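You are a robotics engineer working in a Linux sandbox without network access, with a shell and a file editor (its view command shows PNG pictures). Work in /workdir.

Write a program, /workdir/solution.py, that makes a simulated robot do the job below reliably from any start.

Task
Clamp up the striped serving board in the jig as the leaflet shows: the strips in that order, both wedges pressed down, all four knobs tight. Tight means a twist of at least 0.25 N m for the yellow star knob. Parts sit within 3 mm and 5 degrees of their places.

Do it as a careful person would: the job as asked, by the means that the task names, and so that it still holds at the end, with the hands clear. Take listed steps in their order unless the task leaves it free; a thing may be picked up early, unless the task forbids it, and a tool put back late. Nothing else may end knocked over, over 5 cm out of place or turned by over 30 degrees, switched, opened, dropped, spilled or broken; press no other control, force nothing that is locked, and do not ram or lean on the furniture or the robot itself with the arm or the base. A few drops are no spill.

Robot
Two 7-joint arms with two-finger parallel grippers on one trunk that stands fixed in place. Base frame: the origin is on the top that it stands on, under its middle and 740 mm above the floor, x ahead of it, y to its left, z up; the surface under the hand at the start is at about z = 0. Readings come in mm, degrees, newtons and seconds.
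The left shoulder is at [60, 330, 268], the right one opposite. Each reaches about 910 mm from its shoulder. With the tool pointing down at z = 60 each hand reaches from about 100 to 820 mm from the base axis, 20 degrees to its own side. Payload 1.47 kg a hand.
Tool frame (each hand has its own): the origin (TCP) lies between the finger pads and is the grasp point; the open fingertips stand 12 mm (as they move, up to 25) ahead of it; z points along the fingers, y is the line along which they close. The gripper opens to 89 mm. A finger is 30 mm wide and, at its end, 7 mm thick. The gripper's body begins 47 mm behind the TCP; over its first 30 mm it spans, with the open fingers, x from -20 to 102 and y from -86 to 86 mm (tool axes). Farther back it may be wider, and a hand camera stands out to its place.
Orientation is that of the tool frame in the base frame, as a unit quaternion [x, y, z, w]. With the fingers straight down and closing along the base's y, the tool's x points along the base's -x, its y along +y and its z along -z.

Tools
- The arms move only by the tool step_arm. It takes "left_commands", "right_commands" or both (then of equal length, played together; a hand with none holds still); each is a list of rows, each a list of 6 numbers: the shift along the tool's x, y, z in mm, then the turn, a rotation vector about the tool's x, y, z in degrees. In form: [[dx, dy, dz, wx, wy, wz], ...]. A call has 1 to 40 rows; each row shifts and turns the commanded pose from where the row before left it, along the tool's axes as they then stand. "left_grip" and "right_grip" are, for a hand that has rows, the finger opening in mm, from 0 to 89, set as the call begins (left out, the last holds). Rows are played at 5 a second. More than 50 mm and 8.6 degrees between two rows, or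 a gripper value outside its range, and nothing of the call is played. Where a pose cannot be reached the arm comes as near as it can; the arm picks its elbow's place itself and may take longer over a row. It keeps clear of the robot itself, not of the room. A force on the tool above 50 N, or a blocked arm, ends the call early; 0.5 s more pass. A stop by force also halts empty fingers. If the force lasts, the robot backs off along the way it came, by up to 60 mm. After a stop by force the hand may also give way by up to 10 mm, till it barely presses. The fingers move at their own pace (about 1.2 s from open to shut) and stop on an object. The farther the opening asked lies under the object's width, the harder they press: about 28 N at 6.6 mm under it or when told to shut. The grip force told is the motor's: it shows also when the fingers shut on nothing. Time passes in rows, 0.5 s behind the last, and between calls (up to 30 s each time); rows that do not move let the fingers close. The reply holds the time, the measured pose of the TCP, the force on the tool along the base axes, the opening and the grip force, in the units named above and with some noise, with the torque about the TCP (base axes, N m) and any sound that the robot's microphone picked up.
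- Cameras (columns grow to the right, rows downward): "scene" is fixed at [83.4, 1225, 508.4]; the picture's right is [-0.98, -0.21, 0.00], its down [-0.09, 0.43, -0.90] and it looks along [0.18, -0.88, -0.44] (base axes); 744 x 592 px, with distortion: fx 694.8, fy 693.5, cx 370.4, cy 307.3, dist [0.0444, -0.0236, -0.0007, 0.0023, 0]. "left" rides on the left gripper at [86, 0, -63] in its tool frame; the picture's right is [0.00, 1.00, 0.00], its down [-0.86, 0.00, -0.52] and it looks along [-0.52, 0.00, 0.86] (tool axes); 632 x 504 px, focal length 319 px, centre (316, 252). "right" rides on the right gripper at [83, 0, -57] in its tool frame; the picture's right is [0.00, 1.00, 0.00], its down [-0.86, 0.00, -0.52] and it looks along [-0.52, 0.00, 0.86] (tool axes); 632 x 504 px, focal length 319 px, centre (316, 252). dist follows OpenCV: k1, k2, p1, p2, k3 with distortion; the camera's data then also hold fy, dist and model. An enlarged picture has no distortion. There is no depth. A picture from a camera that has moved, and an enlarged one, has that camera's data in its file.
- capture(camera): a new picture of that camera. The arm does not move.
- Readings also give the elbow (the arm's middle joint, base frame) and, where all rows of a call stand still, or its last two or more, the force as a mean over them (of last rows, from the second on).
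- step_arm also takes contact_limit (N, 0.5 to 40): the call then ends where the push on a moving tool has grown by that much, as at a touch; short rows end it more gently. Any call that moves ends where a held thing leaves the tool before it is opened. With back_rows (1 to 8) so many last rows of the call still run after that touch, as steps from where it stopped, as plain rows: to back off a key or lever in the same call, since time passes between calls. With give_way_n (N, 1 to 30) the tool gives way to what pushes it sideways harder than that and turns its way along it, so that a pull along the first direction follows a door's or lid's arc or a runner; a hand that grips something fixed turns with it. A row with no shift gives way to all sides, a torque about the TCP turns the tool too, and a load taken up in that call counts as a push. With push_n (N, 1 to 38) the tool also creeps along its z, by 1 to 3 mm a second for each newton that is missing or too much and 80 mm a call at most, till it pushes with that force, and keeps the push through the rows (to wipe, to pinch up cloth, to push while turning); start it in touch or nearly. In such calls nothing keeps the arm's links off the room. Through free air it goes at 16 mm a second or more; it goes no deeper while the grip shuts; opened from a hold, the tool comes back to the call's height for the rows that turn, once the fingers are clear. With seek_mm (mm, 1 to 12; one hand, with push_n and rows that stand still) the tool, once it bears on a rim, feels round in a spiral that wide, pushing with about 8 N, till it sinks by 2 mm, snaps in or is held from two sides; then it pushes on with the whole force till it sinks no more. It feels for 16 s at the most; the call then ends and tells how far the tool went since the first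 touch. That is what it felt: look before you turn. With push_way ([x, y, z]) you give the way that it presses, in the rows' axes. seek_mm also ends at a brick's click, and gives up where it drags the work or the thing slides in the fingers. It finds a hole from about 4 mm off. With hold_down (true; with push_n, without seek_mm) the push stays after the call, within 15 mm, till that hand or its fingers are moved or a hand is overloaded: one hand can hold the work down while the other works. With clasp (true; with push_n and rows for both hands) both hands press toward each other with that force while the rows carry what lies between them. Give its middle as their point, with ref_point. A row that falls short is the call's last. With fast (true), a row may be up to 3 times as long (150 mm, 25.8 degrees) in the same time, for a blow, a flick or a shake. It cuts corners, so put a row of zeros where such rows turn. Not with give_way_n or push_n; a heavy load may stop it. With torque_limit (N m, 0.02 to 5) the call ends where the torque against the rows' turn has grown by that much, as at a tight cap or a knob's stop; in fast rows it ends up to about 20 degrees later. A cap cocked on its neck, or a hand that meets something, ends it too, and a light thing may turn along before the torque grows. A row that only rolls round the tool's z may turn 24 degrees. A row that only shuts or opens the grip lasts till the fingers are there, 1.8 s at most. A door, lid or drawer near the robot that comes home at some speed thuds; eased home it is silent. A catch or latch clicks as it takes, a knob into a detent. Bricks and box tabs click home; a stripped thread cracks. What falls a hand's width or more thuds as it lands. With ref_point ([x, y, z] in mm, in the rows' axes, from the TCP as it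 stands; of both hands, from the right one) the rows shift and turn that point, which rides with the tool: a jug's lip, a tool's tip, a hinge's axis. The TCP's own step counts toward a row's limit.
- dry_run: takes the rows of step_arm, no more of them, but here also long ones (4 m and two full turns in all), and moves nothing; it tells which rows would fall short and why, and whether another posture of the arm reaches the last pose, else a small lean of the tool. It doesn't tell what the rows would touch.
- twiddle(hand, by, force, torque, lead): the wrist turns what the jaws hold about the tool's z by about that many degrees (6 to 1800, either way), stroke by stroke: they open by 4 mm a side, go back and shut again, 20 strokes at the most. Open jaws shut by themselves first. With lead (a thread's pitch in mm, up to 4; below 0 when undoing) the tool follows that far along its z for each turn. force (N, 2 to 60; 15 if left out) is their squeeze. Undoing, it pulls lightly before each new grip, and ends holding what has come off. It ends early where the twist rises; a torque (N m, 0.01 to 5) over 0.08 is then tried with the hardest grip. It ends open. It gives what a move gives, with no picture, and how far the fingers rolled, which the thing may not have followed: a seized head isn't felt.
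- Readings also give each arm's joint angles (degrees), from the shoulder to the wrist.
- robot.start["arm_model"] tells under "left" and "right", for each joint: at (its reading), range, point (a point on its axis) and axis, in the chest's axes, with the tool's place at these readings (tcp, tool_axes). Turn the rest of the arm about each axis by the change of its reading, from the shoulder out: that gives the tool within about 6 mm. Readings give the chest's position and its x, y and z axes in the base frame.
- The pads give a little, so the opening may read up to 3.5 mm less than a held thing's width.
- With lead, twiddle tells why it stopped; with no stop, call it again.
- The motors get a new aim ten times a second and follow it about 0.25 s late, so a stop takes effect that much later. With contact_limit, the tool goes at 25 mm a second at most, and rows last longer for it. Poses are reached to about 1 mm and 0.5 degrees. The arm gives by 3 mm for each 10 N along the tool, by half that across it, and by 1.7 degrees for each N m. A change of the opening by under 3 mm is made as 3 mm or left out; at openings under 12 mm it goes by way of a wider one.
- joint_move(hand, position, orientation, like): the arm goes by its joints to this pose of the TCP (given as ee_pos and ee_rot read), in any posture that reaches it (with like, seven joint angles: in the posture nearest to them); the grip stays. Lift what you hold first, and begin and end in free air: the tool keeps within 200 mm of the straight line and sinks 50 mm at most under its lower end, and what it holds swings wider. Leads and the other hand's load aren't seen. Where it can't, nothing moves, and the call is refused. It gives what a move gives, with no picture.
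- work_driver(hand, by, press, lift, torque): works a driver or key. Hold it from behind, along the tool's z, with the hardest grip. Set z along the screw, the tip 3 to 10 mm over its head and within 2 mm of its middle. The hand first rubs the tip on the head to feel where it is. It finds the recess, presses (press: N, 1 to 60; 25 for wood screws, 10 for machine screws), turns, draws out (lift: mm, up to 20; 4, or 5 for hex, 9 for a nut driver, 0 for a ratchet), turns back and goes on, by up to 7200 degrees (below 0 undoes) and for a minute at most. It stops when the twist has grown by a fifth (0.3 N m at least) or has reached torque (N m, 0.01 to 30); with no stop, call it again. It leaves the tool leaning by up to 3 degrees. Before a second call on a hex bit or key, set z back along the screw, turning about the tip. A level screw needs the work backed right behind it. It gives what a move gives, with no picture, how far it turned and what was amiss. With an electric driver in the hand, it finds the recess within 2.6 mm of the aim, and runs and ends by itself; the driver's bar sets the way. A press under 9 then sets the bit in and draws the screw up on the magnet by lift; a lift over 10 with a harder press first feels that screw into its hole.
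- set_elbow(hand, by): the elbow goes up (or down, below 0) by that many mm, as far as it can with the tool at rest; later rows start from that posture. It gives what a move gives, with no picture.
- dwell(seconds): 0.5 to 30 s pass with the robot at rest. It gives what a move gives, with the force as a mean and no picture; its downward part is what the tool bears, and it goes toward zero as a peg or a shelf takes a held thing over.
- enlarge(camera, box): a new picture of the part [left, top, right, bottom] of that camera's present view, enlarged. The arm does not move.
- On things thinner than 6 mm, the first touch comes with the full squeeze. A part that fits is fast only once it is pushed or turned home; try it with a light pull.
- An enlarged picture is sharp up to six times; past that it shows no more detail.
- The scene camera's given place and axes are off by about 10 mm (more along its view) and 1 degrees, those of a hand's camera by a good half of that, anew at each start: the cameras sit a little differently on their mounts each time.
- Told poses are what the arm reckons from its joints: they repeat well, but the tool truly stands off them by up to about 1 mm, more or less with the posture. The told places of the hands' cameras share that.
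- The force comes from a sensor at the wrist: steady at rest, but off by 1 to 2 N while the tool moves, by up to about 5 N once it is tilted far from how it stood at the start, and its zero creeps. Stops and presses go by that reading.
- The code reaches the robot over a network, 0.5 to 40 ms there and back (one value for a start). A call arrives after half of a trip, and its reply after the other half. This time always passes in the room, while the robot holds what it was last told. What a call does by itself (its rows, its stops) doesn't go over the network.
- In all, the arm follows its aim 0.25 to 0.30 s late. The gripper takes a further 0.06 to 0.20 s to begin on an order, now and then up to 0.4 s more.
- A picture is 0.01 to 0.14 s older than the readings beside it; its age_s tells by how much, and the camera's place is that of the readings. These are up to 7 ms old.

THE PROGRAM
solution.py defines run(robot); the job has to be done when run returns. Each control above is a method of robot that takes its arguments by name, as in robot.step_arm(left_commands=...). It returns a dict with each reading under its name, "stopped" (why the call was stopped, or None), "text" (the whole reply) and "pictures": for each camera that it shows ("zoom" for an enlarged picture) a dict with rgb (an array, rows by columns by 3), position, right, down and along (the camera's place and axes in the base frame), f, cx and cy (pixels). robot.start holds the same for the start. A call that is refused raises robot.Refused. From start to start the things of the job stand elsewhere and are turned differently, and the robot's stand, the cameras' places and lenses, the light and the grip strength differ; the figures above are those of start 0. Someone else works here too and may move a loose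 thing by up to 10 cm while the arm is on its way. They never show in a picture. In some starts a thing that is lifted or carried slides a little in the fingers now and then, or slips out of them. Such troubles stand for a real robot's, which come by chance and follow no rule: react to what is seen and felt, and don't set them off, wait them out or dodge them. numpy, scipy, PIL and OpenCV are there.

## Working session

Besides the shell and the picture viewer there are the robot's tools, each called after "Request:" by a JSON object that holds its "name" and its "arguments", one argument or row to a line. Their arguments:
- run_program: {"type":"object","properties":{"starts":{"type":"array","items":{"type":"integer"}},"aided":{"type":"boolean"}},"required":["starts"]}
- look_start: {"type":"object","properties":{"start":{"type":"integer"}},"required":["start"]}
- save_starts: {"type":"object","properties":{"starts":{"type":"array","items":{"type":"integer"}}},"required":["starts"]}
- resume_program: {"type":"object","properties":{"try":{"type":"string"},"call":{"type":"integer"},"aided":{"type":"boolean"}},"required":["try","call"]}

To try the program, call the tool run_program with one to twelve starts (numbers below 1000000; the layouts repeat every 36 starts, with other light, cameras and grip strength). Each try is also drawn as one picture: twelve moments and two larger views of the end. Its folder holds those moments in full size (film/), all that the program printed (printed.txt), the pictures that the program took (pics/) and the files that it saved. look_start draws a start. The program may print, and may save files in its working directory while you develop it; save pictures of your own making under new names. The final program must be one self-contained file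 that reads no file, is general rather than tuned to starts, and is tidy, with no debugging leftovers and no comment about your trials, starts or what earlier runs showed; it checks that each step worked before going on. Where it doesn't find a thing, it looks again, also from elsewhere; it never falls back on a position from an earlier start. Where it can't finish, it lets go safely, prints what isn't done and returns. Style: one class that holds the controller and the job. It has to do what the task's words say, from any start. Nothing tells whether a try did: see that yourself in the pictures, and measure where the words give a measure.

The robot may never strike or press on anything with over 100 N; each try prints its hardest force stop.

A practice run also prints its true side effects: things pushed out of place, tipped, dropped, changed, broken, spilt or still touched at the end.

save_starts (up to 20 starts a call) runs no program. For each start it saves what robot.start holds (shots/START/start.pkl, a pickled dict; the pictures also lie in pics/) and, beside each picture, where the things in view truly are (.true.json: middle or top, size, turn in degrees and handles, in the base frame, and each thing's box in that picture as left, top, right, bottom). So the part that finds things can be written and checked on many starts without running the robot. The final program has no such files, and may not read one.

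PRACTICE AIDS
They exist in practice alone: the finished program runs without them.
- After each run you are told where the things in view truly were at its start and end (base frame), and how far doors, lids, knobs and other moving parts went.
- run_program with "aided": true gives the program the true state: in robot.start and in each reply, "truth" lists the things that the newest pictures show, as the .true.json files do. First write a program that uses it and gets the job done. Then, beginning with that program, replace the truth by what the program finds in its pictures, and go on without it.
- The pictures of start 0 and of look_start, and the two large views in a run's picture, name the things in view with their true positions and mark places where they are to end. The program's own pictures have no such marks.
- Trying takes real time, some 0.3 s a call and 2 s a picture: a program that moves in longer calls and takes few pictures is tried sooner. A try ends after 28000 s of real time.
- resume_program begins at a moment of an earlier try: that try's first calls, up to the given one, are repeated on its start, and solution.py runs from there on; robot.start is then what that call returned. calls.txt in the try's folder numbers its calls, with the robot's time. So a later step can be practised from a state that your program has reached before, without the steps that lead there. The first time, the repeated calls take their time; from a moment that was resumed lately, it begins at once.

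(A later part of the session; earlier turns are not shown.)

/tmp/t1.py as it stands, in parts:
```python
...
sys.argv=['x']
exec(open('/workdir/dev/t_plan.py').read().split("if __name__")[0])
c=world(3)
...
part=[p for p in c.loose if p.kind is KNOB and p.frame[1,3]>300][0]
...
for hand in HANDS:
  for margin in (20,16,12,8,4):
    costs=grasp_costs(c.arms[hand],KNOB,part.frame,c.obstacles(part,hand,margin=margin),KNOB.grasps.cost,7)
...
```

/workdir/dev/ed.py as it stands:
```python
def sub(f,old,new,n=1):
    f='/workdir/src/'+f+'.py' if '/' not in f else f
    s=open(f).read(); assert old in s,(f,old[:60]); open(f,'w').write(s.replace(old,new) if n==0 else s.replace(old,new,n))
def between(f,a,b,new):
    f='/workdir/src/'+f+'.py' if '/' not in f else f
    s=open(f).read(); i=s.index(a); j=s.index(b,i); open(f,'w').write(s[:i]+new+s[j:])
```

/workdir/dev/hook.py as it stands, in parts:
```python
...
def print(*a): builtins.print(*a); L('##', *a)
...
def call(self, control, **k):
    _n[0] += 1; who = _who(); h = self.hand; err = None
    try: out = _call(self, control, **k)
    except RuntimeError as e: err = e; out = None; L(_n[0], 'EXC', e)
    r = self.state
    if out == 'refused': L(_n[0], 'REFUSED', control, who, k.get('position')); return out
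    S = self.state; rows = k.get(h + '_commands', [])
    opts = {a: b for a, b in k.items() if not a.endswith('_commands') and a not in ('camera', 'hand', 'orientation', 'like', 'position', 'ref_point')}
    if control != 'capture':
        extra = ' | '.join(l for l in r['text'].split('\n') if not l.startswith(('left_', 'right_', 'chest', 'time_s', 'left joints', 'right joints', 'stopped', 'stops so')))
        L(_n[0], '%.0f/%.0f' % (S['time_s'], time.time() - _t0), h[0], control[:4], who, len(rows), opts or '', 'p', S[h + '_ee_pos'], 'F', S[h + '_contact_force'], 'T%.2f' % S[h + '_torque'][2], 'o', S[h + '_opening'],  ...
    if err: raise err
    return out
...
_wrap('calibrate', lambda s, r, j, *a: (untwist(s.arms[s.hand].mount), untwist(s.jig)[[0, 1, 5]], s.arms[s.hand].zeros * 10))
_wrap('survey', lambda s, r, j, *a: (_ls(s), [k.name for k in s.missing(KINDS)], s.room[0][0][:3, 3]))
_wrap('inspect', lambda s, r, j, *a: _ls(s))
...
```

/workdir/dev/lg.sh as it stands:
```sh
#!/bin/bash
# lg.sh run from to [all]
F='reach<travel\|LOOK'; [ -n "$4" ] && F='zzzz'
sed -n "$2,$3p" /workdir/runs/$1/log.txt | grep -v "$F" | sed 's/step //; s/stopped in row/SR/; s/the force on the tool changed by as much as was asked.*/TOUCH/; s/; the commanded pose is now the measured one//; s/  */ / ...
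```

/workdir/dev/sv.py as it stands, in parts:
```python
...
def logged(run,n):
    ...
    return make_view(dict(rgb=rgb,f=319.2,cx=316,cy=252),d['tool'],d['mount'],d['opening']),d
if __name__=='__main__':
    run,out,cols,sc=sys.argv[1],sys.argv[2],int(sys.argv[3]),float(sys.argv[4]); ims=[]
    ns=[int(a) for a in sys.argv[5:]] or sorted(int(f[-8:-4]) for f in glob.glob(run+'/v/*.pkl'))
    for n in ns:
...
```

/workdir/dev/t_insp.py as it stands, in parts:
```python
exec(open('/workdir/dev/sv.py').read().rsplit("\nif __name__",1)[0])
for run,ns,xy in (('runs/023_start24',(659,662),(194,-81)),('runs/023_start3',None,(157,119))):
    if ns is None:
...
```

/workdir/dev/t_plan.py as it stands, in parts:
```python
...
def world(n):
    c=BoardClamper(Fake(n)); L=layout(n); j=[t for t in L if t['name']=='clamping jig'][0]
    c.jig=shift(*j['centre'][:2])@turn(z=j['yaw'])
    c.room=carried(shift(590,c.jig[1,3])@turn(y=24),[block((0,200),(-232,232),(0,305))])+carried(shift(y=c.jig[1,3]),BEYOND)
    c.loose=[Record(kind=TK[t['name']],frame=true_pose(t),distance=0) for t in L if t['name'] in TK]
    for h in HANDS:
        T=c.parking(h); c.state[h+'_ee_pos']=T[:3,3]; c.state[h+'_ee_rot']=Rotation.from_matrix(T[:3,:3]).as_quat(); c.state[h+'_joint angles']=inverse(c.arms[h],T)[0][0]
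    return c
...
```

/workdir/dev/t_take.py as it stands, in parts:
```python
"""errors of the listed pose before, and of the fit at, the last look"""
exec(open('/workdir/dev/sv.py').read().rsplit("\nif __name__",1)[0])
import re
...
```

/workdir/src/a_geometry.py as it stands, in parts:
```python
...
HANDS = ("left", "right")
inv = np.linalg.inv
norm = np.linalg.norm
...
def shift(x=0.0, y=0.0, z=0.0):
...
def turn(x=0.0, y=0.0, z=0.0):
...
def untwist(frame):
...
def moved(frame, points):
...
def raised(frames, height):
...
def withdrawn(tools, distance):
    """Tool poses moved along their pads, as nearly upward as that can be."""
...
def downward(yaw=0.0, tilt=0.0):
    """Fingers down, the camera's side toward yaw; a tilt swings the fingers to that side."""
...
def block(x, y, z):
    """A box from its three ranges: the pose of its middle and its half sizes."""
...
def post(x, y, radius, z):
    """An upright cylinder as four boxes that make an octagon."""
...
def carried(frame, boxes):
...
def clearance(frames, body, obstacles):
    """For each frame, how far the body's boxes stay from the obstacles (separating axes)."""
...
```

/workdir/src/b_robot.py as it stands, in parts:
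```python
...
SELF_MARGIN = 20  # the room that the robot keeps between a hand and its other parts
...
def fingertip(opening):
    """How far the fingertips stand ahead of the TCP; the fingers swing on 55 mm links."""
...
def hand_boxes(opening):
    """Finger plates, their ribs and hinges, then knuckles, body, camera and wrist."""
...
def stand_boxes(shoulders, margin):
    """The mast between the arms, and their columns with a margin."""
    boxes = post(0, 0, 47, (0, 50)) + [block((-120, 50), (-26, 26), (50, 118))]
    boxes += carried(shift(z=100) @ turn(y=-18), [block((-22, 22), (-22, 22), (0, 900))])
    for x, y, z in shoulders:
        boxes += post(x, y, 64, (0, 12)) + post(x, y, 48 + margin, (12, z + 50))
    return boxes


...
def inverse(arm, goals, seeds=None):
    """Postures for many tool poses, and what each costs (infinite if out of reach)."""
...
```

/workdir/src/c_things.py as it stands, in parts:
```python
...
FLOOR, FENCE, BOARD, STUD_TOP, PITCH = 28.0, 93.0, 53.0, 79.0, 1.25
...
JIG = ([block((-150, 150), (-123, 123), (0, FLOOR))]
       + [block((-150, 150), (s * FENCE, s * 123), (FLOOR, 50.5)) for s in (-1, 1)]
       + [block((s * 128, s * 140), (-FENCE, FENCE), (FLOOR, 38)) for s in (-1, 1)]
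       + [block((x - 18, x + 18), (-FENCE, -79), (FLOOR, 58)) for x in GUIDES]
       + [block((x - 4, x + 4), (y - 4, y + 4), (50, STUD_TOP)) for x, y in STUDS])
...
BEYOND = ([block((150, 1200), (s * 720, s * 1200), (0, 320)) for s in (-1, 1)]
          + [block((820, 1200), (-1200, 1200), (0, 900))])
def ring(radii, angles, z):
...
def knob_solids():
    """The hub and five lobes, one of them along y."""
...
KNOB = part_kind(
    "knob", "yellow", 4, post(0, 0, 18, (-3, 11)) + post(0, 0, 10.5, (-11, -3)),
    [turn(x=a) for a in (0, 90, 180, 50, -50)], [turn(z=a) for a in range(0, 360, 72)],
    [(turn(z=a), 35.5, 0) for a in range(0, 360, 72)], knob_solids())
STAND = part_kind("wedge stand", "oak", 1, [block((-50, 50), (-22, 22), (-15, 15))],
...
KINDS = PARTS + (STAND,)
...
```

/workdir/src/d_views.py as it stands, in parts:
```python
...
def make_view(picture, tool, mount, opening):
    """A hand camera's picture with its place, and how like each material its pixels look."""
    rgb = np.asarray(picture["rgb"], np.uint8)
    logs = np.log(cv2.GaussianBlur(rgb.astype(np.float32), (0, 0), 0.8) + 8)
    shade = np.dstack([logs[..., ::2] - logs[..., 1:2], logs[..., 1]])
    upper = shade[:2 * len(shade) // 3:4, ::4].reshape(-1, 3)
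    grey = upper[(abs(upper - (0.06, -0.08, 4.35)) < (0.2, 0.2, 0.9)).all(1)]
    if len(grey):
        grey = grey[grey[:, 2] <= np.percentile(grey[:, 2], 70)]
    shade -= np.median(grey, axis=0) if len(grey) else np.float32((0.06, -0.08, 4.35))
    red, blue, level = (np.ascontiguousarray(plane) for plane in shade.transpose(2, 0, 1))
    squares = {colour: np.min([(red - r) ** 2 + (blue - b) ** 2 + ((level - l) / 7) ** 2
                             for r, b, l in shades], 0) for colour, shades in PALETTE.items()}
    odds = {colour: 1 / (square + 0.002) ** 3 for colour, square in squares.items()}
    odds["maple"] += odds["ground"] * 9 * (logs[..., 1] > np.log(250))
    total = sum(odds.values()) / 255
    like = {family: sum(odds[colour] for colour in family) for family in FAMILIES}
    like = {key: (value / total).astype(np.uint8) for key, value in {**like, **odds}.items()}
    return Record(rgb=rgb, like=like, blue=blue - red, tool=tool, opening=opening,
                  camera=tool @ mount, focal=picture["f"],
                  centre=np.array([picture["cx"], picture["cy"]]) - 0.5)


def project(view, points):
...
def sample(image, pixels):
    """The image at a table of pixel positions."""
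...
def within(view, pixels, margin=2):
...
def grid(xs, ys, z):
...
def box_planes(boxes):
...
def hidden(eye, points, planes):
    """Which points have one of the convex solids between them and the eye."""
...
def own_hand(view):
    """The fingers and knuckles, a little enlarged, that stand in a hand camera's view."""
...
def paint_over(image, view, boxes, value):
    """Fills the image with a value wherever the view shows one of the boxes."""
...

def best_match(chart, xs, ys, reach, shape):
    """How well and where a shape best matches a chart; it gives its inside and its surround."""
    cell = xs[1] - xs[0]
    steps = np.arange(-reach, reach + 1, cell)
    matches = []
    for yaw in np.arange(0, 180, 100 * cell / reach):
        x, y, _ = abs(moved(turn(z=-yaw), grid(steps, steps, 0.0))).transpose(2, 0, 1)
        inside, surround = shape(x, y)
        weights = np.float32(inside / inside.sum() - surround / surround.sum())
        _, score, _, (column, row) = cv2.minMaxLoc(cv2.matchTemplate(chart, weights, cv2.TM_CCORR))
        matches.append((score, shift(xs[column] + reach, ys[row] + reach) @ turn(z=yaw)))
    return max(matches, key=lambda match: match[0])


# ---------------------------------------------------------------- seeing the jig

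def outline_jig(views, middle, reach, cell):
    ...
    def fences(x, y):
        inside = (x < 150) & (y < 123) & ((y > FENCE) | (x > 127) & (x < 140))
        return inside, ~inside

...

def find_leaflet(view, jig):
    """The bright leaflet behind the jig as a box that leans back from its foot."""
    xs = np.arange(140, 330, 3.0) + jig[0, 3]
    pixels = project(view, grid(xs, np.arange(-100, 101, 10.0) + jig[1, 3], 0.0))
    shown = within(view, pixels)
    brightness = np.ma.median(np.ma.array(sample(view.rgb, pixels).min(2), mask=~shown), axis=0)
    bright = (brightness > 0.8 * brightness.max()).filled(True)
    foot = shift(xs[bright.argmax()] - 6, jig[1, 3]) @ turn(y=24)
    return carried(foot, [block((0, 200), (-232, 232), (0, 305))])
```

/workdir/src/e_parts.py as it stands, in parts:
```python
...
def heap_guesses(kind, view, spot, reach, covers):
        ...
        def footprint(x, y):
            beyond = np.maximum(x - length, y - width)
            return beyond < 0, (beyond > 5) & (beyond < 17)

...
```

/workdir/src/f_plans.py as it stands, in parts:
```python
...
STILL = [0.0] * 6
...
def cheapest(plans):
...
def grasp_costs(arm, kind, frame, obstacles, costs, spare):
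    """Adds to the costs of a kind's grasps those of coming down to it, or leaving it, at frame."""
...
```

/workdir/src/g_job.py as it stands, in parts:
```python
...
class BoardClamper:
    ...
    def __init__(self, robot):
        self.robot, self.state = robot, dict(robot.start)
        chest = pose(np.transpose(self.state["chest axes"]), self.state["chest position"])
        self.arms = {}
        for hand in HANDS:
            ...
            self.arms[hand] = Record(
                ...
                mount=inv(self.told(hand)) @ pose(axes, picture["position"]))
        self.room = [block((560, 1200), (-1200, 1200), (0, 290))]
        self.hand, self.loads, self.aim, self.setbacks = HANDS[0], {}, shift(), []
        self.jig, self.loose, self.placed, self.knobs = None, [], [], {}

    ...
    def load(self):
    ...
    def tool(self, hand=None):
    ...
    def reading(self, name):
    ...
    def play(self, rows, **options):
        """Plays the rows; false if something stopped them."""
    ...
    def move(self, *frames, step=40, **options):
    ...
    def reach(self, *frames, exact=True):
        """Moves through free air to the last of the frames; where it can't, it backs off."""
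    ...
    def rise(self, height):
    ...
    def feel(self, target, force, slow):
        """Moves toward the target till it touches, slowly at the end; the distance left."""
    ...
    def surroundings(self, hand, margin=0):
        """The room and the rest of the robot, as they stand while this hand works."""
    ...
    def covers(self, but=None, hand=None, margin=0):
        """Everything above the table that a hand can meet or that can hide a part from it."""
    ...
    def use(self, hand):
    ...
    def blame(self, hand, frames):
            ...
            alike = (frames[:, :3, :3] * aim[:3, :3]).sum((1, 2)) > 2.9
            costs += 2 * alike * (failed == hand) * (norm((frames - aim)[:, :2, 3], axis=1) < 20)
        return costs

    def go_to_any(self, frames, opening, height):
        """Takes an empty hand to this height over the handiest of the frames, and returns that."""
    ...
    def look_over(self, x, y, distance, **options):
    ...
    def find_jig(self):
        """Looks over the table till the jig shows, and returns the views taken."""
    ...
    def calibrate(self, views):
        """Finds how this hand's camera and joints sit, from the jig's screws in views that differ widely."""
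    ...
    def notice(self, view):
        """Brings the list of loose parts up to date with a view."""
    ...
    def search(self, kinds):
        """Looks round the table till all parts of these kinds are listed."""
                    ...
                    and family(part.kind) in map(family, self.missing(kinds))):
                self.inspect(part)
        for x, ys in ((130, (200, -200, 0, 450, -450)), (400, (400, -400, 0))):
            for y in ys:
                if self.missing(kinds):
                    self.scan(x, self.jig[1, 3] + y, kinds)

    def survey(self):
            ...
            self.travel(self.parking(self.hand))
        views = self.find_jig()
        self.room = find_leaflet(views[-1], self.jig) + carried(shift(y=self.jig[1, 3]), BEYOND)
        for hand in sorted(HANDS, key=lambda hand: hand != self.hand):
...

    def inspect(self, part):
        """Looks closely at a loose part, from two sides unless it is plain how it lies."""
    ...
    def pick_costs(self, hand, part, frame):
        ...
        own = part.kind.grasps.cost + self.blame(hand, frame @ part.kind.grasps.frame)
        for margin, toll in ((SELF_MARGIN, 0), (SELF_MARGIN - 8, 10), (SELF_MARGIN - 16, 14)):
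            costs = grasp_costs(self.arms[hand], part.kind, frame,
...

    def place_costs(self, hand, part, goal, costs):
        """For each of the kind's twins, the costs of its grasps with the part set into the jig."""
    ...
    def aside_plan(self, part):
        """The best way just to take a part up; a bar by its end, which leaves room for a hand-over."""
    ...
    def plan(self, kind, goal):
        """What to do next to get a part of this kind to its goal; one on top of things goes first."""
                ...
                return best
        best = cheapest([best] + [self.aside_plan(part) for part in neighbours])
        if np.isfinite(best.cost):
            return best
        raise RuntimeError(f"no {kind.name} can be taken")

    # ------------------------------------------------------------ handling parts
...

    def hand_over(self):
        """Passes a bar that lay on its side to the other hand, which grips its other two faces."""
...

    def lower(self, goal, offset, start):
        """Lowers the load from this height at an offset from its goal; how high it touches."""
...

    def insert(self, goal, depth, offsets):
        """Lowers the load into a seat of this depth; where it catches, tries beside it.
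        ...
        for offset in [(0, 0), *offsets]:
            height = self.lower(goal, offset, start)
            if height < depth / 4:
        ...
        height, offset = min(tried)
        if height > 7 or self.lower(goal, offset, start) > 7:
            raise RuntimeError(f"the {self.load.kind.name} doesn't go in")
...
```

```bash
cd /workdir; cat > /tmp/t4.py <<'E'
import sys,os
sys.argv=['x']
exec(open('/workdir/dev/sv.py').read().split("if __name__")[0])
ims=[]
for run in ['023_start16','023_start21','023_start25','023_start3','023_start6','023_start0','024_start13','024_start20']:
    run='/workdir/runs/'+run
    ns=sorted(int(f[-8:-4]) for f in glob.glob(run+'/v/*.pkl'))
    VD=[logged(run,n) for n in ns[:26]]; jig=VD[-1][1]['jig']
    xs=np.arange(450,800,2.0); ys=np.arange(-330,331,2.0)+jig[1,3]; P=grid(xs,ys,0.0); st=[]
    for h in HANDS:
        m=[d for v,d in [logged(run,n) for n in ns[:60:3]] if d['hand']==h][-1]
        for v,d in VD:
            if d['hand']!=h or not('calib' in d['who'] or 'over' in d['who']): continue
            v.camera=v.tool@m['mount']; px=project(v,P)
            shown=within(v,px)&~hidden(v.camera[:3,3],P.reshape(-1,3),box_planes(own_hand(v))).reshape(len(P),-1)
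            im=sample(v.rgb,px); im[~shown]=np.nan; st.append(im)
    im=np.nan_to_num(np.nanpercentile(np.array(st),50,axis=0)).astype(np.uint8)[...,::-1].copy()
    for x in range(500,800,50): im[:6,(x-450)//2]=(0,0,255)
    for y in (-210,210): im[(y+330)//2,::4]=(0,0,255)
    cv2.putText(im,run[-7:],(2,20),0,.5,(255,0,255)); ims.append(im)
cv2.imwrite('/tmp/a.jpg',np.hstack(ims))
E
python3 /tmp/t4.py 2>/dev/null; W=190 dev/lg.sh 024_start13 176 213
```

```text
 take [ -0.5 -0. 19.8 -180. 0. 0.2]
140 271/299 r reach<rise<fetch<lay_strip 3 p [133.8,75.7,86.9] F [0.1,-0.1,-0.7] T0.00 o 18.1 q [ 80 2 0 139 0 37 -10] 
141 273/302 r join swing<travel<hover<fetch 0 p [310.5,-18.6,138.2] F [0.1,-0.2,-0.8] T-0.01 o 18.1 q [ 52 -5 -1 139 0 47 7] 
142 274/304 r join swing<travel<hover<fetch 0 p [410.0,-185.8,189.2] F [0.2,-0.4,-0.7] T0.00 o 18.1 q [ 23 -14 -1 139 0 55 26] 
 track_jig (True,array([ 0. ,-0.5,-0. ]))
145 277/309 r reach<lower<insert<lay_strip 3 p [410.3,-185.1,79.6] F [0.0,-0.3,-0.8] T0.00 o 18.1 q [ 23 -1 0 146 0 35 26] 
146 280/312 r feel<lower<insert<lay_strip 13 {'contact': 5} p [410.8,-184.7,65.9] F [-0.4,-0.2,0.5] T0.01 o 18.1 q [ 23 0 0 147 0 32 25] SR 9 (right hand): TOUCH
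 feel 10.2
147 281/313 r reach<rise<insert<lay_strip 2 p [410.3,-185.0,76.5] F [0.4,-0.2,-0.8] T0.00 o 18.1 q [ 23 -1 0 147 0 34 26] 
148 282/315 r reach<lower<insert<lay_strip 2 p [407.5,-184.9,77.0] F [0.1,-0.1,-0.6] T-0.01 o 18.1 q [ 23 -1 0 147 0 35 26] 
149 283/318 r feel<lower<insert<lay_strip 12 {'contact': 5} p [408.7,-185.4,68.6] F [2.0,-0.3,-0.8] T0.00 o 18.1 q [ 23 0 0 147 0 33 26] SR 7 (right hand): TOUCH
 feel 12.9
150 284/319 r reach<rise<insert<lay_strip 2 p [406.4,-184.9,76.9] F [0.3,-0.1,-0.3] T-0.01 o 18.1 q [ 23 -1 0 147 0 34 26] 
151 285/321 r reach<lower<insert<lay_strip 2 p [414.7,-185.3,76.7] F [0.0,-0.6,-0.2] T0.00 o 18.1 q [ 22 0 0 146 0 34 26] 
152 287/324 r feel<lower<insert<lay_strip 12 {'contact': 5} p [413.7,-185.5,70.5] F [0.0,-0.3,1.1] T0.03 o 18.1 q [ 22 0 0 146 0 33 26] SR 6 (right hand): TOUCH
 feel 14.8
153 288/326 r reach<rise<insert<lay_strip 2 p [413.6,-185.6,76.7] F [0.2,-0.4,-0.8] T0.00 o 18.1 q [ 22 0 0 146 0 34 26] 
154 289/327 r reach<lower<insert<lay_strip 2 p [410.4,-185.3,76.8] F [-0.3,-0.3,-0.8] T0.00 o 18.1 q [ 22 -1 0 146 0 34 26] 
155 291/331 r feel<lower<insert<lay_strip 12 {'contact': 5} p [411.1,-185.2,65.3] F [0.1,-0.4,0.0] T0.00 o 18.1 q [ 22 0 0 146 0 32 25] SR 9 (right hand): TOUCH
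 feel 9.6
156 292/332 r grip<release<lay_strip 1 {'right_grip': 23.0} p [411.2,-185.2,65.2] F [0.3,-0.5,-0.1] T0.01 o 23.3 q [ 22 0 0 146 0 32 25] 
157 293/333 r reach<release<lay_strip 3 p [409.7,-185.3,125.1] F [-0.1,-0.6,0.0] T0.00 o 23.3 q [ 22 -8 0 144 0 43 26] 
158 294/334 r grip<go_to_any<lay_strip 1 {'right_grip': 0.0} p [409.7,-185.3,125.2] F [0.1,-0.6,0.1] T0.00 o 0.0 q [ 22 -8 0 144 0 43 26] 
159 295/335 r join swing<travel<go_to_any<lay_strip 0 p [412.2,-158.6,110.6] F [0.0,-0.6,-0.2] T0.00 o 0.0 q [ 23 -4 2 142 0 41 29] 
160 297/336 r feel<lay_strip 6 {'contact': 5} p [411.9,-159.1,85.6] F [0.1,-0.5,-0.2] T0.01 o 0.0 q [ 23 0 2 144 0 36 30] 
161 301/339 r feel<lay_strip 16 {'contact': 5} p [411.8,-159.4,56.0] F [-0.2,-0.4,0.0] T0.01 o 0.0 q [ 23 4 2 145 0 31 29] 
 feel 0.3
162 304/345 r feel<lay_strip 14 {'contact': 7} p [410.2,-181.1,56.4] F [0.3,1.1,-0.5] T0.00 o 0.0 q [ 22 2 1 147 0 30 27] SR 14 (right hand): TOUCH
 feel 3.9
163 305/346 r reach<lay_strip 2 p [410.9,-176.0,56.2] F [0.2,-0.5,0.2] T0.00 o 0.0 q [ 22 2 1 147 0 30 27] 
164 306/347 r reach<rise<lay_strip 3 p [410.4,-176.3,117.1] F [0.0,-0.4,0.2] T0.00 o 0.0 q [ 22 -6 1 144 0 41 27] 
165 308/349 r join swing<travel<look_at<check 0 p [375.7,-197.2,230.4] F [-1.3,-1.2,0.6] T0.06 o 0.0 q [ 25 -39 1 156 -11 45 33] 
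166 310/351 r grip<look_at<check<lay_strip 1 {'right_grip': 89.0} p [376.1,-196.7,229.5] F [-1.3,-0.6,0.3] T0.04 o 88.8 q [ 25 -39 1 156 -11 45 33] 
 track_jig (True,array([ 0.1,-0.4,0. ]))
 fit check walnut strip 0.94 0.97 [-1.2 0.2 0. -0. -0. 0. ]
```

View /tmp/a.jpg

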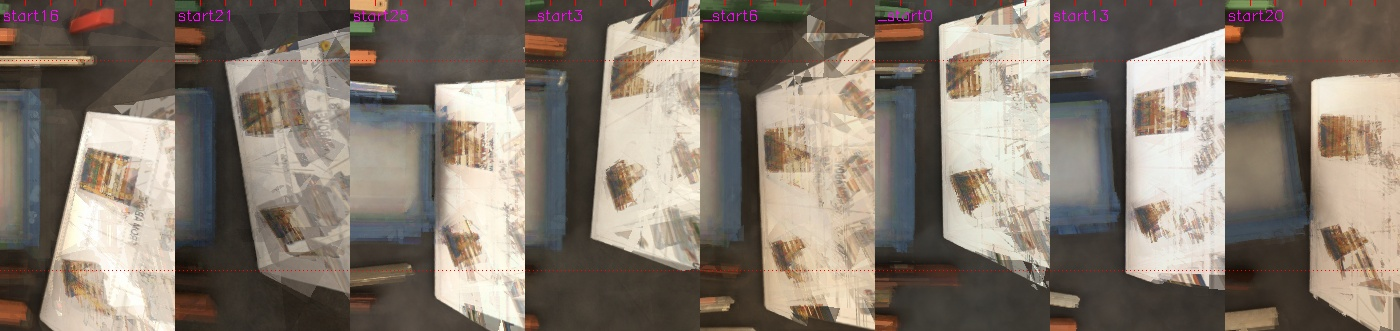

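```bash
cd /workdir; python3 - <<'E'
exec(open('dev/ed.py').read())
between('d_views','def best_match','# ---------------------------------------------------------------- seeing the jig','''def best_match(chart, xs, ys, reach, shape, yaws=(0, 180)):
    """How well and where a shape best matches a chart; it gives its inside and its surround."""
    cell = xs[1] - xs[0]
    steps = np.arange(-reach, reach + 1, cell)
    matches = []
    for yaw in np.arange(*yaws, 100 * cell / reach):
        x, y, _ = moved(turn(z=-yaw), grid(steps, steps, 0.0)).transpose(2, 0, 1)
        inside, surround = shape(x, abs(y))
        weights = np.float32(inside / inside.sum() - surround / surround.sum())
        _, score, _, (column, row) = cv2.minMaxLoc(cv2.matchTemplate(chart, weights, cv2.TM_CCORR))
        matches.append((score, shift(xs[column] + reach, ys[row] + reach) @ turn(z=yaw)))
    return max(matches, key=lambda match: match[0])


''')
sub('d_views','''        inside = (x < 150) & (y < 123) & ((y > FENCE) | (x > 127) & (x < 140))
''','''        inside = (abs(x) < 150) & (y < 123) & ((y > FENCE) | (abs(abs(x) - 133.5) < 6.5))
''')
sub('e_parts','np.maximum(x - length, y - width)','np.maximum(abs(x) - length, y - width)')
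s=open('src/d_views.py').read(); i=s.index('def find_leaflet')
open('src/d_views.py','w').write(s[:i]+'''def find_leaflet(views, jig):
    """The middle of the foot of the white leaflet that stands behind the jig, if it shows."""
    def foot(x, y):
        return (x > 0) & (x < 20) & (y < 210), (abs(x) < 20) & (y < 240) & ((x < 0) | (y > 220))

    xs, ys = np.arange(260, 960, 4.0), np.arange(-480, 480, 4.0) + jig[1, 3]
    points, white, seen = grid(xs, ys, 0.0), 0.3, 1
    for view in views:
        screen = np.ones(view.blue.shape, np.uint8)
        paint_over(screen, view, own_hand(view) + carried(jig, JIG), 0)
        shown = sample(screen, project(view, points))
        bright = sample(view.rgb, project(view, points)).min(2) > 2 * view.table
        white, seen = white + shown * bright, seen + shown
    score, frame = best_match(np.float32(white / seen), xs, ys, 248, foot, (-25, 25))
    return frame if score > 0.35 else None


def leaflet_boxes(foot, width=440):
    """The room that a leaflet takes up as it leans back from its foot."""
    return carried(foot @ shift(-6) @ turn(y=24), [block((0, 200), (-width / 2, width / 2), (0, 305))])
''')
sub('d_views','''    shade -= np.median(grey, axis=0) if len(grey) else np.float32((0.06, -0.08, 4.35))
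''','''    table = np.median(grey, axis=0) if len(grey) else np.float32((0.06, -0.08, 4.35))
    shade -= table
''')
sub('d_views','''    return Record(rgb=rgb, like=like, blue=blue - red, tool=tool, opening=opening,
                  camera=tool @ mount, focal=picture["f"],''','''    return Record(rgb=rgb, like=like, blue=blue - red, table=np.exp(table[2]) - 8, tool=tool,
                  opening=opening, camera=tool @ mount, focal=picture["f"],''')
E
cat > /tmp/t3.py <<'E'
import sys,os
sys.argv=['x']
exec(open('/workdir/dev/sv.py').read().split("if __name__")[0])
for run in sorted(glob.glob('/workdir/runs/02[34]*'))+sorted(glob.glob('/workdir/runs/019*')):
    ns=sorted(int(f[-8:-4]) for f in glob.glob(run+'/v/*.pkl'))
    if len(ns)<25: continue
    VD=[logged(run,n) for n in ns[:26]]
    jig=VD[-1][1]['jig']; out=[]; allv=[]
    for h in HANDS:
        m=[d for v,d in [logged(run,n) for n in ns[:60:3]] if d['hand']==h][-1]
        vs=[v for v,d in VD if d['hand']==h and ('calib' in d['who'] or 'over' in d['who'])]
        for v in vs: v.camera=v.tool@m['mount']
        allv+=vs; out.append(find_leaflet(vs,jig))
    t=time.time(); out.append(find_leaflet(allv,jig))
    print(run[-11:],jig[:2,3].round(),*[f is not None and (untwist(f)[[0,1,5]]-(0,jig[1,3],0)).round() for f in out],'%.1fs'%(time.time()-t))
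E
python3 /tmp/t3.py; n=$(grep -n '==== Laying an oak' runs/024_start20/log.txt | head -1 | cut -d: -f1); W=170 dev/lg.sh 024_start20 $n $((n+50))
```

```text
/023_start0 [387. 200.] [580. -72.  -1.] [580. -68.  -1.] [580. -68.  -1.] 0.1s
023_start16 [387.  50.] [576.  96.  12.] [576.  96.  12.] [576.  96.  12.] 0.1s
023_start21 [387. 250.] [584.   4.  -9.] [584.   4.  -9.] [584.   4.  -9.] 0.2s
023_start24 [433. -59.] [620.   4.  -1.] [616.   4.  -1.] [616.   4.  -1.] 0.1s
023_start25 [450.   2.] False False [620.  52.   1.] 0.2s
/023_start3 [386. 149.] [596. -64.   4.] [596. -56.   4.] [596. -60.   4.] 0.1s
023_start34 [437. 297.] [620. -48.  -1.] [620. -40.  -1.] [620. -40.  -1.] 0.2s
/023_start6 [ 388. -150.] [568.  68.  -2.] [568.  76.  -2.] [568.  68.  -2.] 0.1s
024_start11 [417. -13.] [608. -32.  -1.] [612. -20.  -2.] [612. -28.  -1.] 0.1s
024_start13 [ 412. -157.] [600.   0.  -1.] [600.   4.   1.] [600.   4.   1.] 0.1s
024_start20 [429. 248.] [620.  40.   1.] [624.  48.  -1.] [620.  40.   1.] 0.1s
024_start21 [386. 251.] [584.   4.  -9.] [584.  12.  -9.] [584.   8.  -9.] 0.2s
024_start24 [434. -58.] [620.   4.  -1.] [616.   8.  -1.] [616.   4.  -1.] 0.2s
/024_start3 [387. 150.] [600. -76.   4.] [596. -60.   4.] [596. -60.   4.] 0.2s
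024_start34 [437. 297.] [620. -48.  -1.] [620. -40.  -1.] [620. -44.  -1.] 0.2s
/024_start4 [426. 217.] [620.  32.  -1.] [620.  40.  -1.] [620.  32.  -1.] 0.2s
/019_start1 [427.  17.] [620.  20.  -1.] [620.  20.  -1.] [620.  20.  -1.] 0.1s
/019_start2 [387. 150.] [588. 108.  -9.] [588. 116.  -7.] [588. 108.  -7.] 0.1s
/019_start3 [387. 150.] [600. -72.   4.] [596. -60.   4.] [596. -60.   4.] 0.1s
/019_start5 [433. 197.] [616.  -4.   1.] [620.  -4.   1.] [616.  -4.   1.] 0.1s
/019_start7 [435. 141.] [620.  76.   1.] [616.  84.  -1.] [616.  80.  -1.] 0.1s
/019_start8 [438. 165.] False [612.  12.  -1.] [604.   8.   2.] 0.1s
==== Laying an oak bar (-96,) call 388
 plan ('oak bar',array([ 311.7,-125.6,9. ]),'left',0.7,'direct',array([-45. ,-0. ,18.8,0. ,180. ,0. ]))
390 664/754 l join swing<travel<look_at<inspect 0 p [310.4,-91.5,174.9] F [0.3,0.0,-0.8] T-0.01 o 0.0 q [ 39 -1 16 133 20 33 -49] 
391 665/756 l grip<look_at<inspect<fetch 1 {'left_grip': 89.0} p [310.6,-91.5,174.5] F [0.3,0.0,-1.0] T-0.01 o 88.4 q [ 39 -1 16 133 20 33 -49] 
 inspect STND(210,125,15) knob(138,201,11) knob(190,284,11) knob(178,440,11) knob(125,522,11) oak (268,-226,9) oak (311,-125,9)
 plan ('oak bar',array([ 311.3,-125.3,8.9]),'left',0.7,'direct',array([-45. ,-0. ,18.8,0. ,180. ,0. ]))
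393 668/760 l grip<take<fetch<lay_oak_bar 1 {'left_grip': 45.0} p [310.6,-91.4,174.5] F [0.3,-0.1,-1.0] T-0.01 o 44.8 q [ 39 -1 16 133 20 33 -49] 
394 671/763 l join swing<travel<take<fetch 0 p [356.2,-129.1,80.8] F [0.2,0.0,-0.6] T0.00 o 44.8 q [ 57 25 0 109 0 46 52] 
 fit take oak bar 0.87 0.90 [ 0.1 0.1 -0. -0. 0. -0. ]
396 672/765 l reach<take<fetch<lay_oak_bar 2 p [356.3,-128.7,66.4] F [0.4,-0.2,-0.8] T0.00 o 44.8 q [ 56 26 0 109 0 44 52] 
397 674/766 l feel<take<fetch<lay_oak_bar 5 {'contact': 6} p [356.4,-128.4,50.1] F [0.3,-0.2,-0.7] T-0.01 o 44.8 q [ 57 28 0 110 0 41 52] 
398 677/770 l feel<take<fetch<lay_oak_bar 14 {'contact': 6} p [356.2,-128.0,25.3] F [0.5,-0.2,-0.4] T0.00 o 44.8 q [ 57 31 0 110 0 38 53] 
 feel -0.5
399 679/772 l grip<take<fetch<lay_oak_bar 1 {'left_grip': 20.0} p [356.2,-127.9,25.3] F [0.6,0.0,-1.0] T0.00 o 28.1 q [ 57 31 0 110 0 38 53] 
 take [-45.2 0. 18.1 0. 179.8 0. ]
400 680/773 l reach<rise<fetch<lay_oak_bar 3 p [355.7,-128.2,80.6] F [0.0,-0.3,-1.9] T0.00 o 28.1 q [ 56 24 0 109 0 45 53] 
401 682/776 l join swing<travel<hover<fetch 0 p [383.4,58.6,148.1] F [0.3,-0.2,-1.6] T-0.01 o 28.1 q [ 40 -2 0 134 0 48 -11] 
402 684/778 l join swing<travel<hover<fetch 0 p [327.7,216.2,149.6] F [0.5,-0.3,-0.9] T-0.01 o 28.1 q [ 23 -30 0 158 0 52 -74] 
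 track_jig (True,array([0.3,0.3,0.1]))
404 685/781 l reach<lower<insert<lay_oak_bar 2 p [328.0,216.2,115.1] F [0.5,-0.3,-1.7] T-0.01 o 28.1 q [ 23 -25 0 161 0 44 -75] 
405 687/784 l feel<lower<insert<lay_oak_bar 21 {'contact': 5} p [328.3,216.1,104.5] F [-0.1,0.0,-0.4] T-0.03 o 28.1 q [ 23 -23 0 162 0 41 -74] SR 8 (left hand): TOUCH
 feel 29.1
406 688/785 l reach<rise<insert<lay_oak_bar 2 p [328.4,216.8,112.7] F [0.1,0.0,-1.8] T0.00 o 28.1 q [ 23 -24 0 161 0 43 -75] 
407 689/787 l reach<lower<insert<lay_oak_bar 2 p [329.0,218.6,112.0] F [0.2,-0.3,-1.8] T0.00 o 28.1 q [ 23 -25 0 161 0 42 -74] 
408 691/790 l feel<lower<insert<lay_oak_bar 20 {'contact': 5} p [329.1,218.0,105.2] F [0.4,-0.2,-0.7] T0.01 o 28.1 q [ 23 -23 0 162 0 41 -74] SR 6 (left hand): TOUCH
 feel 29.8
409 692/791 l reach<rise<insert<lay_oak_bar 2 p [328.7,218.3,112.3] F [0.3,-0.2,-1.7] T-0.01 o 28.1 q [ 23 -25 0 161 0 43 -74] 
410 693/792 l reach<lower<insert<lay_oak_bar 2 p [327.6,214.2,112.8] F [0.3,-0.1,-2.0] T-0.01 o 28.1 q [ 23 -24 0 161 0 43 -74] 
411 694/795 l feel<lower<insert<lay_oak_bar 20 {'contact': 5} p [328.0,213.8,105.1] F [0.2,-0.7,-0.8] T0.00 o 28.1 q [ 23 -23 0 161 0 41 -74] SR 6 (left hand): TOUCH
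 feel 29.7
412 695/796 l reach<rise<insert<lay_oak_bar 2 p [327.5,214.0,112.3] F [0.3,0.0,-1.7] T-0.01 o 28.1 q [ 23 -24 0 161 0 43 -74] 
413 696/797 l reach<lower<insert<lay_oak_bar 2 p [330.6,217.8,112.6] F [0.6,-0.4,-1.8] T-0.01 o 28.1 q [ 23 -24 -1 161 0 42 -75] 
414 698/800 l feel<lower<insert<lay_oak_bar 20 {'contact': 5} p [331.1,217.1,105.0] F [-0.3,0.0,-0.1] T0.07 o 28.1 q [ 23 -23 -1 161 0 41 -75] SR 6 (left hand): TOUCH
 feel 29.6
415 699/802 l reach<rise<insert<lay_oak_bar 2 p [330.6,217.2,112.8] F [0.3,-0.3,-1.6] T-0.01 o 28.1 q [ 23 -24 -1 160 0 43 -75] 
416 700/803 l reach<lower<insert<lay_oak_bar 2 p [326.2,216.0,112.0] F [0.2,-0.3,-1.6] T0.00 o 28.1 q [ 23 -25 0 162 0 43 -73] 
417 704/811 l feel<lower<insert<lay_oak_bar 20 {'contact': 5} p [326.5,215.8,78.9] F [0.2,0.1,0.0] T0.00 o 28.1 q [ 23 -19 0 164 0 34 -74] SR 20 (left hand): TOUCH
 feel 3.5
418 705/813 l grip<release<lay_oak_bar 1 {'left_grip': 40.0} p [326.5,215.8,78.9] F [0.2,-0.1,-0.7] T-0.01 o 40.0 q [ 23 -19 0 164 0 34 -74] 
419 707/814 l reach<release<lay_oak_bar 3 p [325.8,215.5,139.1] F [0.2,-0.1,-1.0] T-0.01 o 40.0 q [ 23 -29 0 159 0 49 -74] 
420 708/815 l join swing<travel<look_at<check 0 p [333.6,295.8,236.4] F [0.6,0.2,-1.4] T-0.03 o 40.4 q [ -6 -39 -1 150 19 72 -104] 
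421 710/816 l grip<look_at<check<lay_oak_bar 1 {'left_grip': 89.0} p [333.6,295.7,236.1] F [0.4,0.0,-1.2] T-0.01 o 88.8 q [ -6 -39 -2 150 19 72 -104] 
 track_jig (True,array([-0.2,0.3,0.1]))
 fit check oak bar 0.81 0.82 [-1.3 1.4 -0. -0. 0. 0.2]
==== Laying an oak bar (96,) call 422
 plan ('oak bar',array([ 267.9,-225.6,9.1]),'left',0.5,'direct',array([-45. ,-0. ,18.8,0. ,180. ,0. ]))
```

```bash
cd /workdir; sed -i 's/    return frame if score > 0.35 else None\n\n\ndef leaflet_boxes/XX/' src/d_views.py; cat > /tmp/t5.py <<'E'
import sys,os
sys.argv=['x']
exec(open('/workdir/dev/sv.py').read().split("if __name__")[0])
bm=best_match; sc=[]
def best_match(*a):
    r=bm(*a); sc.append(r[0]); return r
for run in ['023_start25','019_start8','023_start16','023_start21','024_start13','024_start4']:
    run='/workdir/runs/'+run
    ns=sorted(int(f[-8:-4]) for f in glob.glob(run+'/v/*.pkl'))
    VD=[logged(run,n) for n in ns[:26]]
    jig=VD[-1][1]['jig']
    for h in HANDS:
        m=[d for v,d in [logged(run,n) for n in ns[:60:3]] if d['hand']==h][-1]
        vs=[v for v,d in VD if d['hand']==h and ('calib' in d['who'] or 'over' in d['who'])]
        for v in vs: v.camera=v.tool@m['mount']; v.t0=v.table
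        out=[]
        for k in (1.3,1.5,1.7,2):
            for v in vs: v.table=v.t0*k/2
            f=find_leaflet(vs,jig); out.append('%.2f %s'%(sc[-1],f is not None and (untwist(f)[[0,1,5]]-(0,jig[1,3],0)).round()))
        print(run[-11:],h,[int(v.t0) for v in vs],*out)
E
python3 /tmp/t5.py
```

```text
023_start25 left [61, 63, 71, 75, 72, 70, 72] 0.49 [620.  56.   1.] 0.41 [620.  56.   1.] 0.38 [620.  56.   1.] 0.34 False
023_start25 right [79, 67, 87, 73, 65, 82, 60, 70, 80] 0.49 [620.  52.   1.] 0.44 [620.  52.   1.] 0.39 [620.  52.   1.] 0.34 False
/019_start8 left [78, 78, 92, 69, 72, 76, 69, 100, 95] 0.55 [604.   8.   1.] 0.47 [604.   8.   1.] 0.41 [604.   4.   2.] 0.34 False
/019_start8 right [64, 49, 58, 68, 49, 51] 0.54 [604.   8.   2.] 0.48 [604.  12.   2.] 0.43 [608.  16.  -1.] 0.38 [612.  12.  -1.]
023_start16 left [48, 39, 43, 48, 57, 45, 48] 0.73 [572. 104.  12.] 0.72 [572. 104.  12.] 0.71 [572. 108.  12.] 0.69 [576.  96.  12.]
023_start16 right [75, 61, 76, 76, 62, 64, 77, 86, 82] 0.75 [576.  96.  14.] 0.73 [576.  96.  14.] 0.71 [572. 108.  12.] 0.68 [576.  96.  12.]
023_start21 left [63, 49, 67, 58, 42, 66, 48, 57, 61, 45, 92] 0.72 [580.  -4.  -9.] 0.68 [580.  -8.  -9.] 0.65 [584.   8.  -9.] 0.59 [584.   4.  -9.]
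023_start21 right [39, 33, 42, 35, 35, 41] 0.68 [584.   4.  -9.] 0.67 [584.   4.  -9.] 0.66 [584.   4.  -9.] 0.64 [584.   4.  -9.]
024_start13 left [58, 60, 63, 65, 69, 62, 63, 86, 65, 72, 65] 0.74 [600.   0.   1.] 0.72 [600.   0.   1.] 0.71 [600.   0.   1.] 0.69 [600.   0.  -1.]
024_start13 right [73, 59, 53, 82, 62, 56, 57, 70, 55, 55, 80] 0.75 [600.   4.   1.] 0.73 [600.   4.   1.] 0.73 [600.   4.   1.] 0.71 [600.   4.   1.]
/024_start4 left [68, 64, 95, 59, 70, 70, 72, 66, 57, 68, 75, 68] 0.73 [620.  32.  -1.] 0.72 [620.  32.  -1.] 0.71 [620.  32.  -1.] 0.68 [620.  32.  -1.]
/024_start4 right [67, 54, 66, 62, 54, 60, 80, 70, 66, 69] 0.67 [620.  40.  -1.] 0.65 [620.  40.  -1.] 0.64 [620.  40.  -1.] 0.60 [620.  40.  -1.]
```

```bash
cd /workdir; python3 - <<'E'
exec(open('dev/ed.py').read())
sub('d_views','> 2 * view.table','> 1.5 * view.table')
sub('d_views','''foot, (-25, 25))
    return frame if score > 0.35 else None''','''foot, (-25, 25))
    return frame if score > 0.25 else None''')
sub('g_job','''        self.room = [block((560, 1200), (-1200, 1200), (0, 290))]
''','''        self.room = leaflet_boxes(shift(545), 2400)  # wherever it may stand, till it is seen
''')
between('g_job','''        views = self.find_jig()
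''','    def inspect','''        views, calibrated = self.find_jig(), []
        beyond = carried(shift(y=self.jig[1, 3]), BEYOND)
        self.room = self.room[:1] + beyond
        for hand in sorted(HANDS, key=lambda hand: hand != self.hand):
            self.use(hand)
            side = 1 if hand == "left" else -1
            own = [self.look_over(330, self.jig[1, 3] + side * 330, 440, stay=True)]
            own += [view for view in views if view.hand == hand]
            self.calibrate(own)
            calibrated += own
            foot = find_leaflet(calibrated, self.jig)
            if foot is not None:
                self.room = leaflet_boxes(foot) + beyond
            for view in own:
                self.notice(view)
        self.search(KINDS)

''')
# columns
sub('b_robot','''        boxes += post(x, y, 64, (0, 12)) + post(x, y, 48 + margin, (12, z + 50))
''','''        boxes += post(x, y, 64, (0, 12)) + post(x + 4, y, 45 + margin, (12, z + 50))
        boxes += post(x + 18, y, 44 + margin, (20, 100))
''')
sub('c_things','''    [(turn(z=a), 35.5, 0) for a in range(0, 360, 72)], knob_solids())''','''    [(turn(z=a + skew), width, cost) for a in range(0, 360, 72)
     for skew, width, cost in ((0, 35.5, 0), (18, 36.5, 6))], knob_solids())''')
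between('g_job','''        for margin, toll in ((SELF_MARGIN, 0)''','    def place_costs','''        costs = np.full(len(own), np.inf)
        for less, toll in ((0, 0), (5, 8), (12, 14))[:3 if frame[0, 3] < 260 else 1]:
            if costs.min() > toll:
                obstacles = self.obstacles(part, hand, margin=SELF_MARGIN - less)
                costs = np.minimum(costs, grasp_costs(self.arms[hand], part.kind, frame, obstacles,
                                                      own + toll, 7))
        return costs

''')
sub('g_job','costs += 2 * alike','costs += 4 * alike')
# drag
sub('g_job','''    def hand_over(self):''','''    def drag(self, part):
        """Draws a part that the fingers can't get round into the open, with their tips on its top."""
        others, boxes = self.covers(part, margin=SELF_MARGIN), part.kind.boxes
        ways = np.concatenate([ring(length, range(0, 360, 20), 0) for length in (30, 55)])
        rooms = np.array([clearance([shift(*way * share) @ part.frame for share in np.arange(7) / 6],
                                    boxes, others) for way in ways])
        free = rooms.min(1) > min(rooms[0, 0] - 1, 4)
        way = ways[np.argmax(np.where(free, np.minimum(rooms[:, -1], 24), -99)
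                             - abs(ways @ part.frame[:3, 1]) / 20)]
        x, y, _ = part.frame[:3, 3]
        top = shift(x, y, moved(part.frame, part.kind.points)[:, 2].max() + fingertip(0))
        start = self.go_to_any([shift(*share * way) @ top @ downward(yaw) for share in (0, 0.1)
                                for yaw in range(0, 360, 30)], 0, 8)
        part.distance = np.inf
        if abs(self.feel(raised(start, -6), 2, 14) - 6) < 5:
            self.play([STILL] * 3, push_n=5)
            self.move(shift(*way) @ self.tool(), step=4, push_n=5)
            part.frame = shift(*way) @ part.frame
        self.rise(60)

    def hand_over(self):''')
sub('g_job','''        best = cheapest([best] + [self.aside_plan(part) for part in neighbours])
        if np.isfinite(best.cost):
            return best
        raise RuntimeError(f"no {kind.name} can be taken")
''','''        return cheapest([best] + [self.aside_plan(part) for part in neighbours])
''')
sub('g_job','''                self.inspect(part)
                continue
            self.take''','''                self.inspect(part)
                continue
            if np.isinf(plan.cost):
                self.drag(part)
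                continue
            self.take''')
# torque check
between('g_job','    def lower(self','    def insert','''    def lower(self, goal, offset, start, depth):
        """Lowers the load from this height at an offset from its goal; how high it catches.

        A bar that catches at one end hardly pushes back but twists in the fingers.
        """
        target = self.jig @ shift(*offset) @ goal @ inv(self.load.held)
        self.reach(raised(target, start))
        self.play([STILL] * 2)
        torque, mouth = self.reading("torque"), depth - 6
        height = self.feel(raised(target, mouth), 5, start) + mouth
        self.play([STILL] * 2)
        if height > mouth + 1.5 or norm(self.reading("torque") - torque) > 0.15:
            return height
        return self.feel(raised(target, -4), 5, start) - 4

''')
sub('g_job','height = self.lower(goal, offset, start)','height = self.lower(goal, offset, start, depth)')
sub('g_job','self.lower(goal, offset, start) > 7','self.lower(goal, offset, start, depth) > 7')
sub('/workdir/dev/hook.py',"'T%.2f' % S[h + '_torque'][2]","'T%.2f,%.2f,%.2f' % tuple(S[h + '_torque'])")
sub('/workdir/dev/hook.py',"s.room[0][0][:3, 3]","untwist(s.room[0][0] @ shift(-100, 0, -152.5) @ turn(y=-24))")
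sub('/workdir/dev/t_plan.py',"carried(shift(590,c.jig[1,3])@turn(y=24),[block((0,200),(-232,232),(0,305))])","leaflet_boxes(shift(595,c.jig[1,3]))")
E
sed -i 's/for margin in (20,16,12,8,4)/for margin in (20,15,8)/' /tmp/t1.py; python3 /tmp/t1.py | tail -n +8; time python3 dev/t_plan.py 3 6 34
```

```text
left 20 0
left 15 0
left 8 3
   2.7 [170.34 314.18  30.31] z [-0.46 -0.19 -0.87] x [ 0.8   0.32 -0.5 ] [ -5. -20.  -0. 176.  10.  54.   8.]
   2.9 [172.19 314.93  33.78] z [-0.46 -0.19 -0.87] x [ 0.8   0.32 -0.5 ] [ -6. -21.  -0. 175.  10.  55.   8.]
   3.3 [174.05 315.68  37.24] z [-0.46 -0.19 -0.87] x [ 0.8   0.32 -0.5 ] [ -6. -21.  -0. 175.   9.  56.   9.]
right 20 0
right 15 0
right 8 0
3 l1 l1 l1 l1 l2 l1/15 l1 l0 l5/37 lRELAY7/7 l1 r1 r1 rRELAY4 lRELAY20/30 - 30s
6 l1 l1 l1 l1 r1 r1 r1 r0 r5/37 lRELAY7/8 r1 r1 r0 r0 lRELAY7/30 - 18s
34 l1 l1 l1 l1 l1 l1 l1 l0 l4/37 rRELAY8/8 l1 l1 lRELAY6/15 lRELAY5/30 rRELAY5/30 - 28s
real	1m17.340s
user	1m14.012s
sys	0m3.408s
```

```bash
cd /workdir; cat > /tmp/t1.py <<'E'
import sys
sys.argv=['x']
exec(open('/workdir/dev/t_plan.py').read().split("if __name__")[0])
c=world(3)
part=[p for p in c.loose if p.kind is KNOB and p.frame[1,3]>300][0]
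c.loose=[part]; k=part.frame[:3,3]
for hand in HANDS:
  own=c.surroundings(hand,20); jig=carried(c.jig,JIG)+[block((-1200,1200),(-1200,1200),(-500,0))]
  for d in (-86,-68,-50,-32,-14,4,22,40,58):
    out=[]
    for tilt,cam in ((15,0),(22,0),(30,0),(37,0),(30,180),(45,180),(52,180)):
        T=shift(*k)@downward(d,-tilt)@turn(z=cam)@shift(z=2-fingertip(36))
        W=np.array([withdrawn(T,h) for h in (0,8,55)])
        q,cost=inverse(c.arms[hand],W[[0,2]])
        out.append('%3.0f/%3.0f %s'%(clearance(W,hand_boxes(43),own).min(),clearance(W,hand_boxes(43),jig).min(),'ok ' if np.isfinite(cost).all() else '%3.0f'%q[0,3]))
    print(hand[0],'%3d'%d,' | '.join(out))
E
python3 /tmp/t1.py
```

```text
l -86 -37/  6 177 | -32/  4 177 | -24/  2 177 | -18/  1 177 | -24/  2 177 | -16/ -1 171 | -15/ -2 165
l -68 -20/  6 177 | -18/  4 177 | -11/  2 177 | -11/  1 ok  | -11/  2 177 | -10/ -1 167 | -10/ -2 161
l -50 -12/  6 177 |  -8/  3 177 |  -8/ -6 ok  |  -7/-12 ok  | -21/  2 ok  |  -6/ -1 164 |  -4/ -9 158
l -32  -6/ -1 177 |  -1/-14 177 |  -0/-28 ok  |   1/-35 ok  | -28/  2 ok  |  -1/-17 161 |   3/-22 156
l -14  -3/  2 177 |   7/-13 177 |   8/-31 ok  |   9/-39 ok  | -29/  2 174 |   3/-10 161 |  11/-24 155
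l   4  -2/  2 177 |   2/ -3 177 |   3/ -3 ok  |   3/ -3 ok  | -26/  2 174 |   5/ -3 161 |   6/ -4 155
l  22 -16/  6 177 |  -7/  4 177 |  -5/  2 ok  |  -4/  1 ok  | -24/  2 ok  |  -3/ -1 163 |  -2/ -5 157
l  40 -21/  6 177 | -19/  4 177 | -12/  2 177 | -10/  1 ok  | -12/  2 177 |  -9/ -1 166 |  -8/ -2 160
l  58 -30/  6 177 | -28/  4 177 | -23/  2 177 | -16/  1 ok  | -23/  2 177 | -13/ -1 170 | -12/ -2 164
r -86 -45/  6 ok  | -35/  4 ok  | -24/  2 ok  | -18/  1 ok  | -34/  2 ok  | -37/ -1 ok  | -28/ -2 ok 
r -68 -45/  6 ok  | -32/  4 ok  | -17/  2 ok  | -11/  1 ok  | -34/  2 ok  | -35/ -1 ok  | -24/ -2 ok 
r -50 -42/  6 ok  | -27/  3 ok  | -11/ -6 ok  |  -7/-12 ok  | -34/  2 ok  | -32/ -1 ok  | -20/ -9 ok 
r -32 -44/ -1 ok  | -29/-14 ok  | -14/-28 ok  |  -0/-35 ok  | -34/  2 ok  | -33/-17 ok  | -22/-22 ok 
r -14 -45/  2 ok  | -34/-13 ok  | -19/-31 ok  |  -7/-39 ok  | -34/  2 ok  | -37/-10 ok  | -26/-24 ok 
r   4 -45/  2 ok  | -36/ -3 ok  | -25/ -3 ok  | -15/ -3 ok  | -35/  2 ok  | -37/ -3  34 | -31/ -4  36
r  22 -51/  6 ok  | -40/  4 ok  | -29/  2  31 | -18/  1  33 | -36/  2  31 | -37/ -1  32 | -34/ -5  31
r  40 -53/  6 ok  | -51/  4  32 | -40/  2  32 | -29/  1  31 | -40/  2  32 | -34/ -1  29 | -33/ -2  28
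r  58 -62/  6  43 | -56/  4  33 | -45/  2  31 | -39/  1  29 | -45/  2  31 | -37/ -1  28 | -35/ -2  26
```

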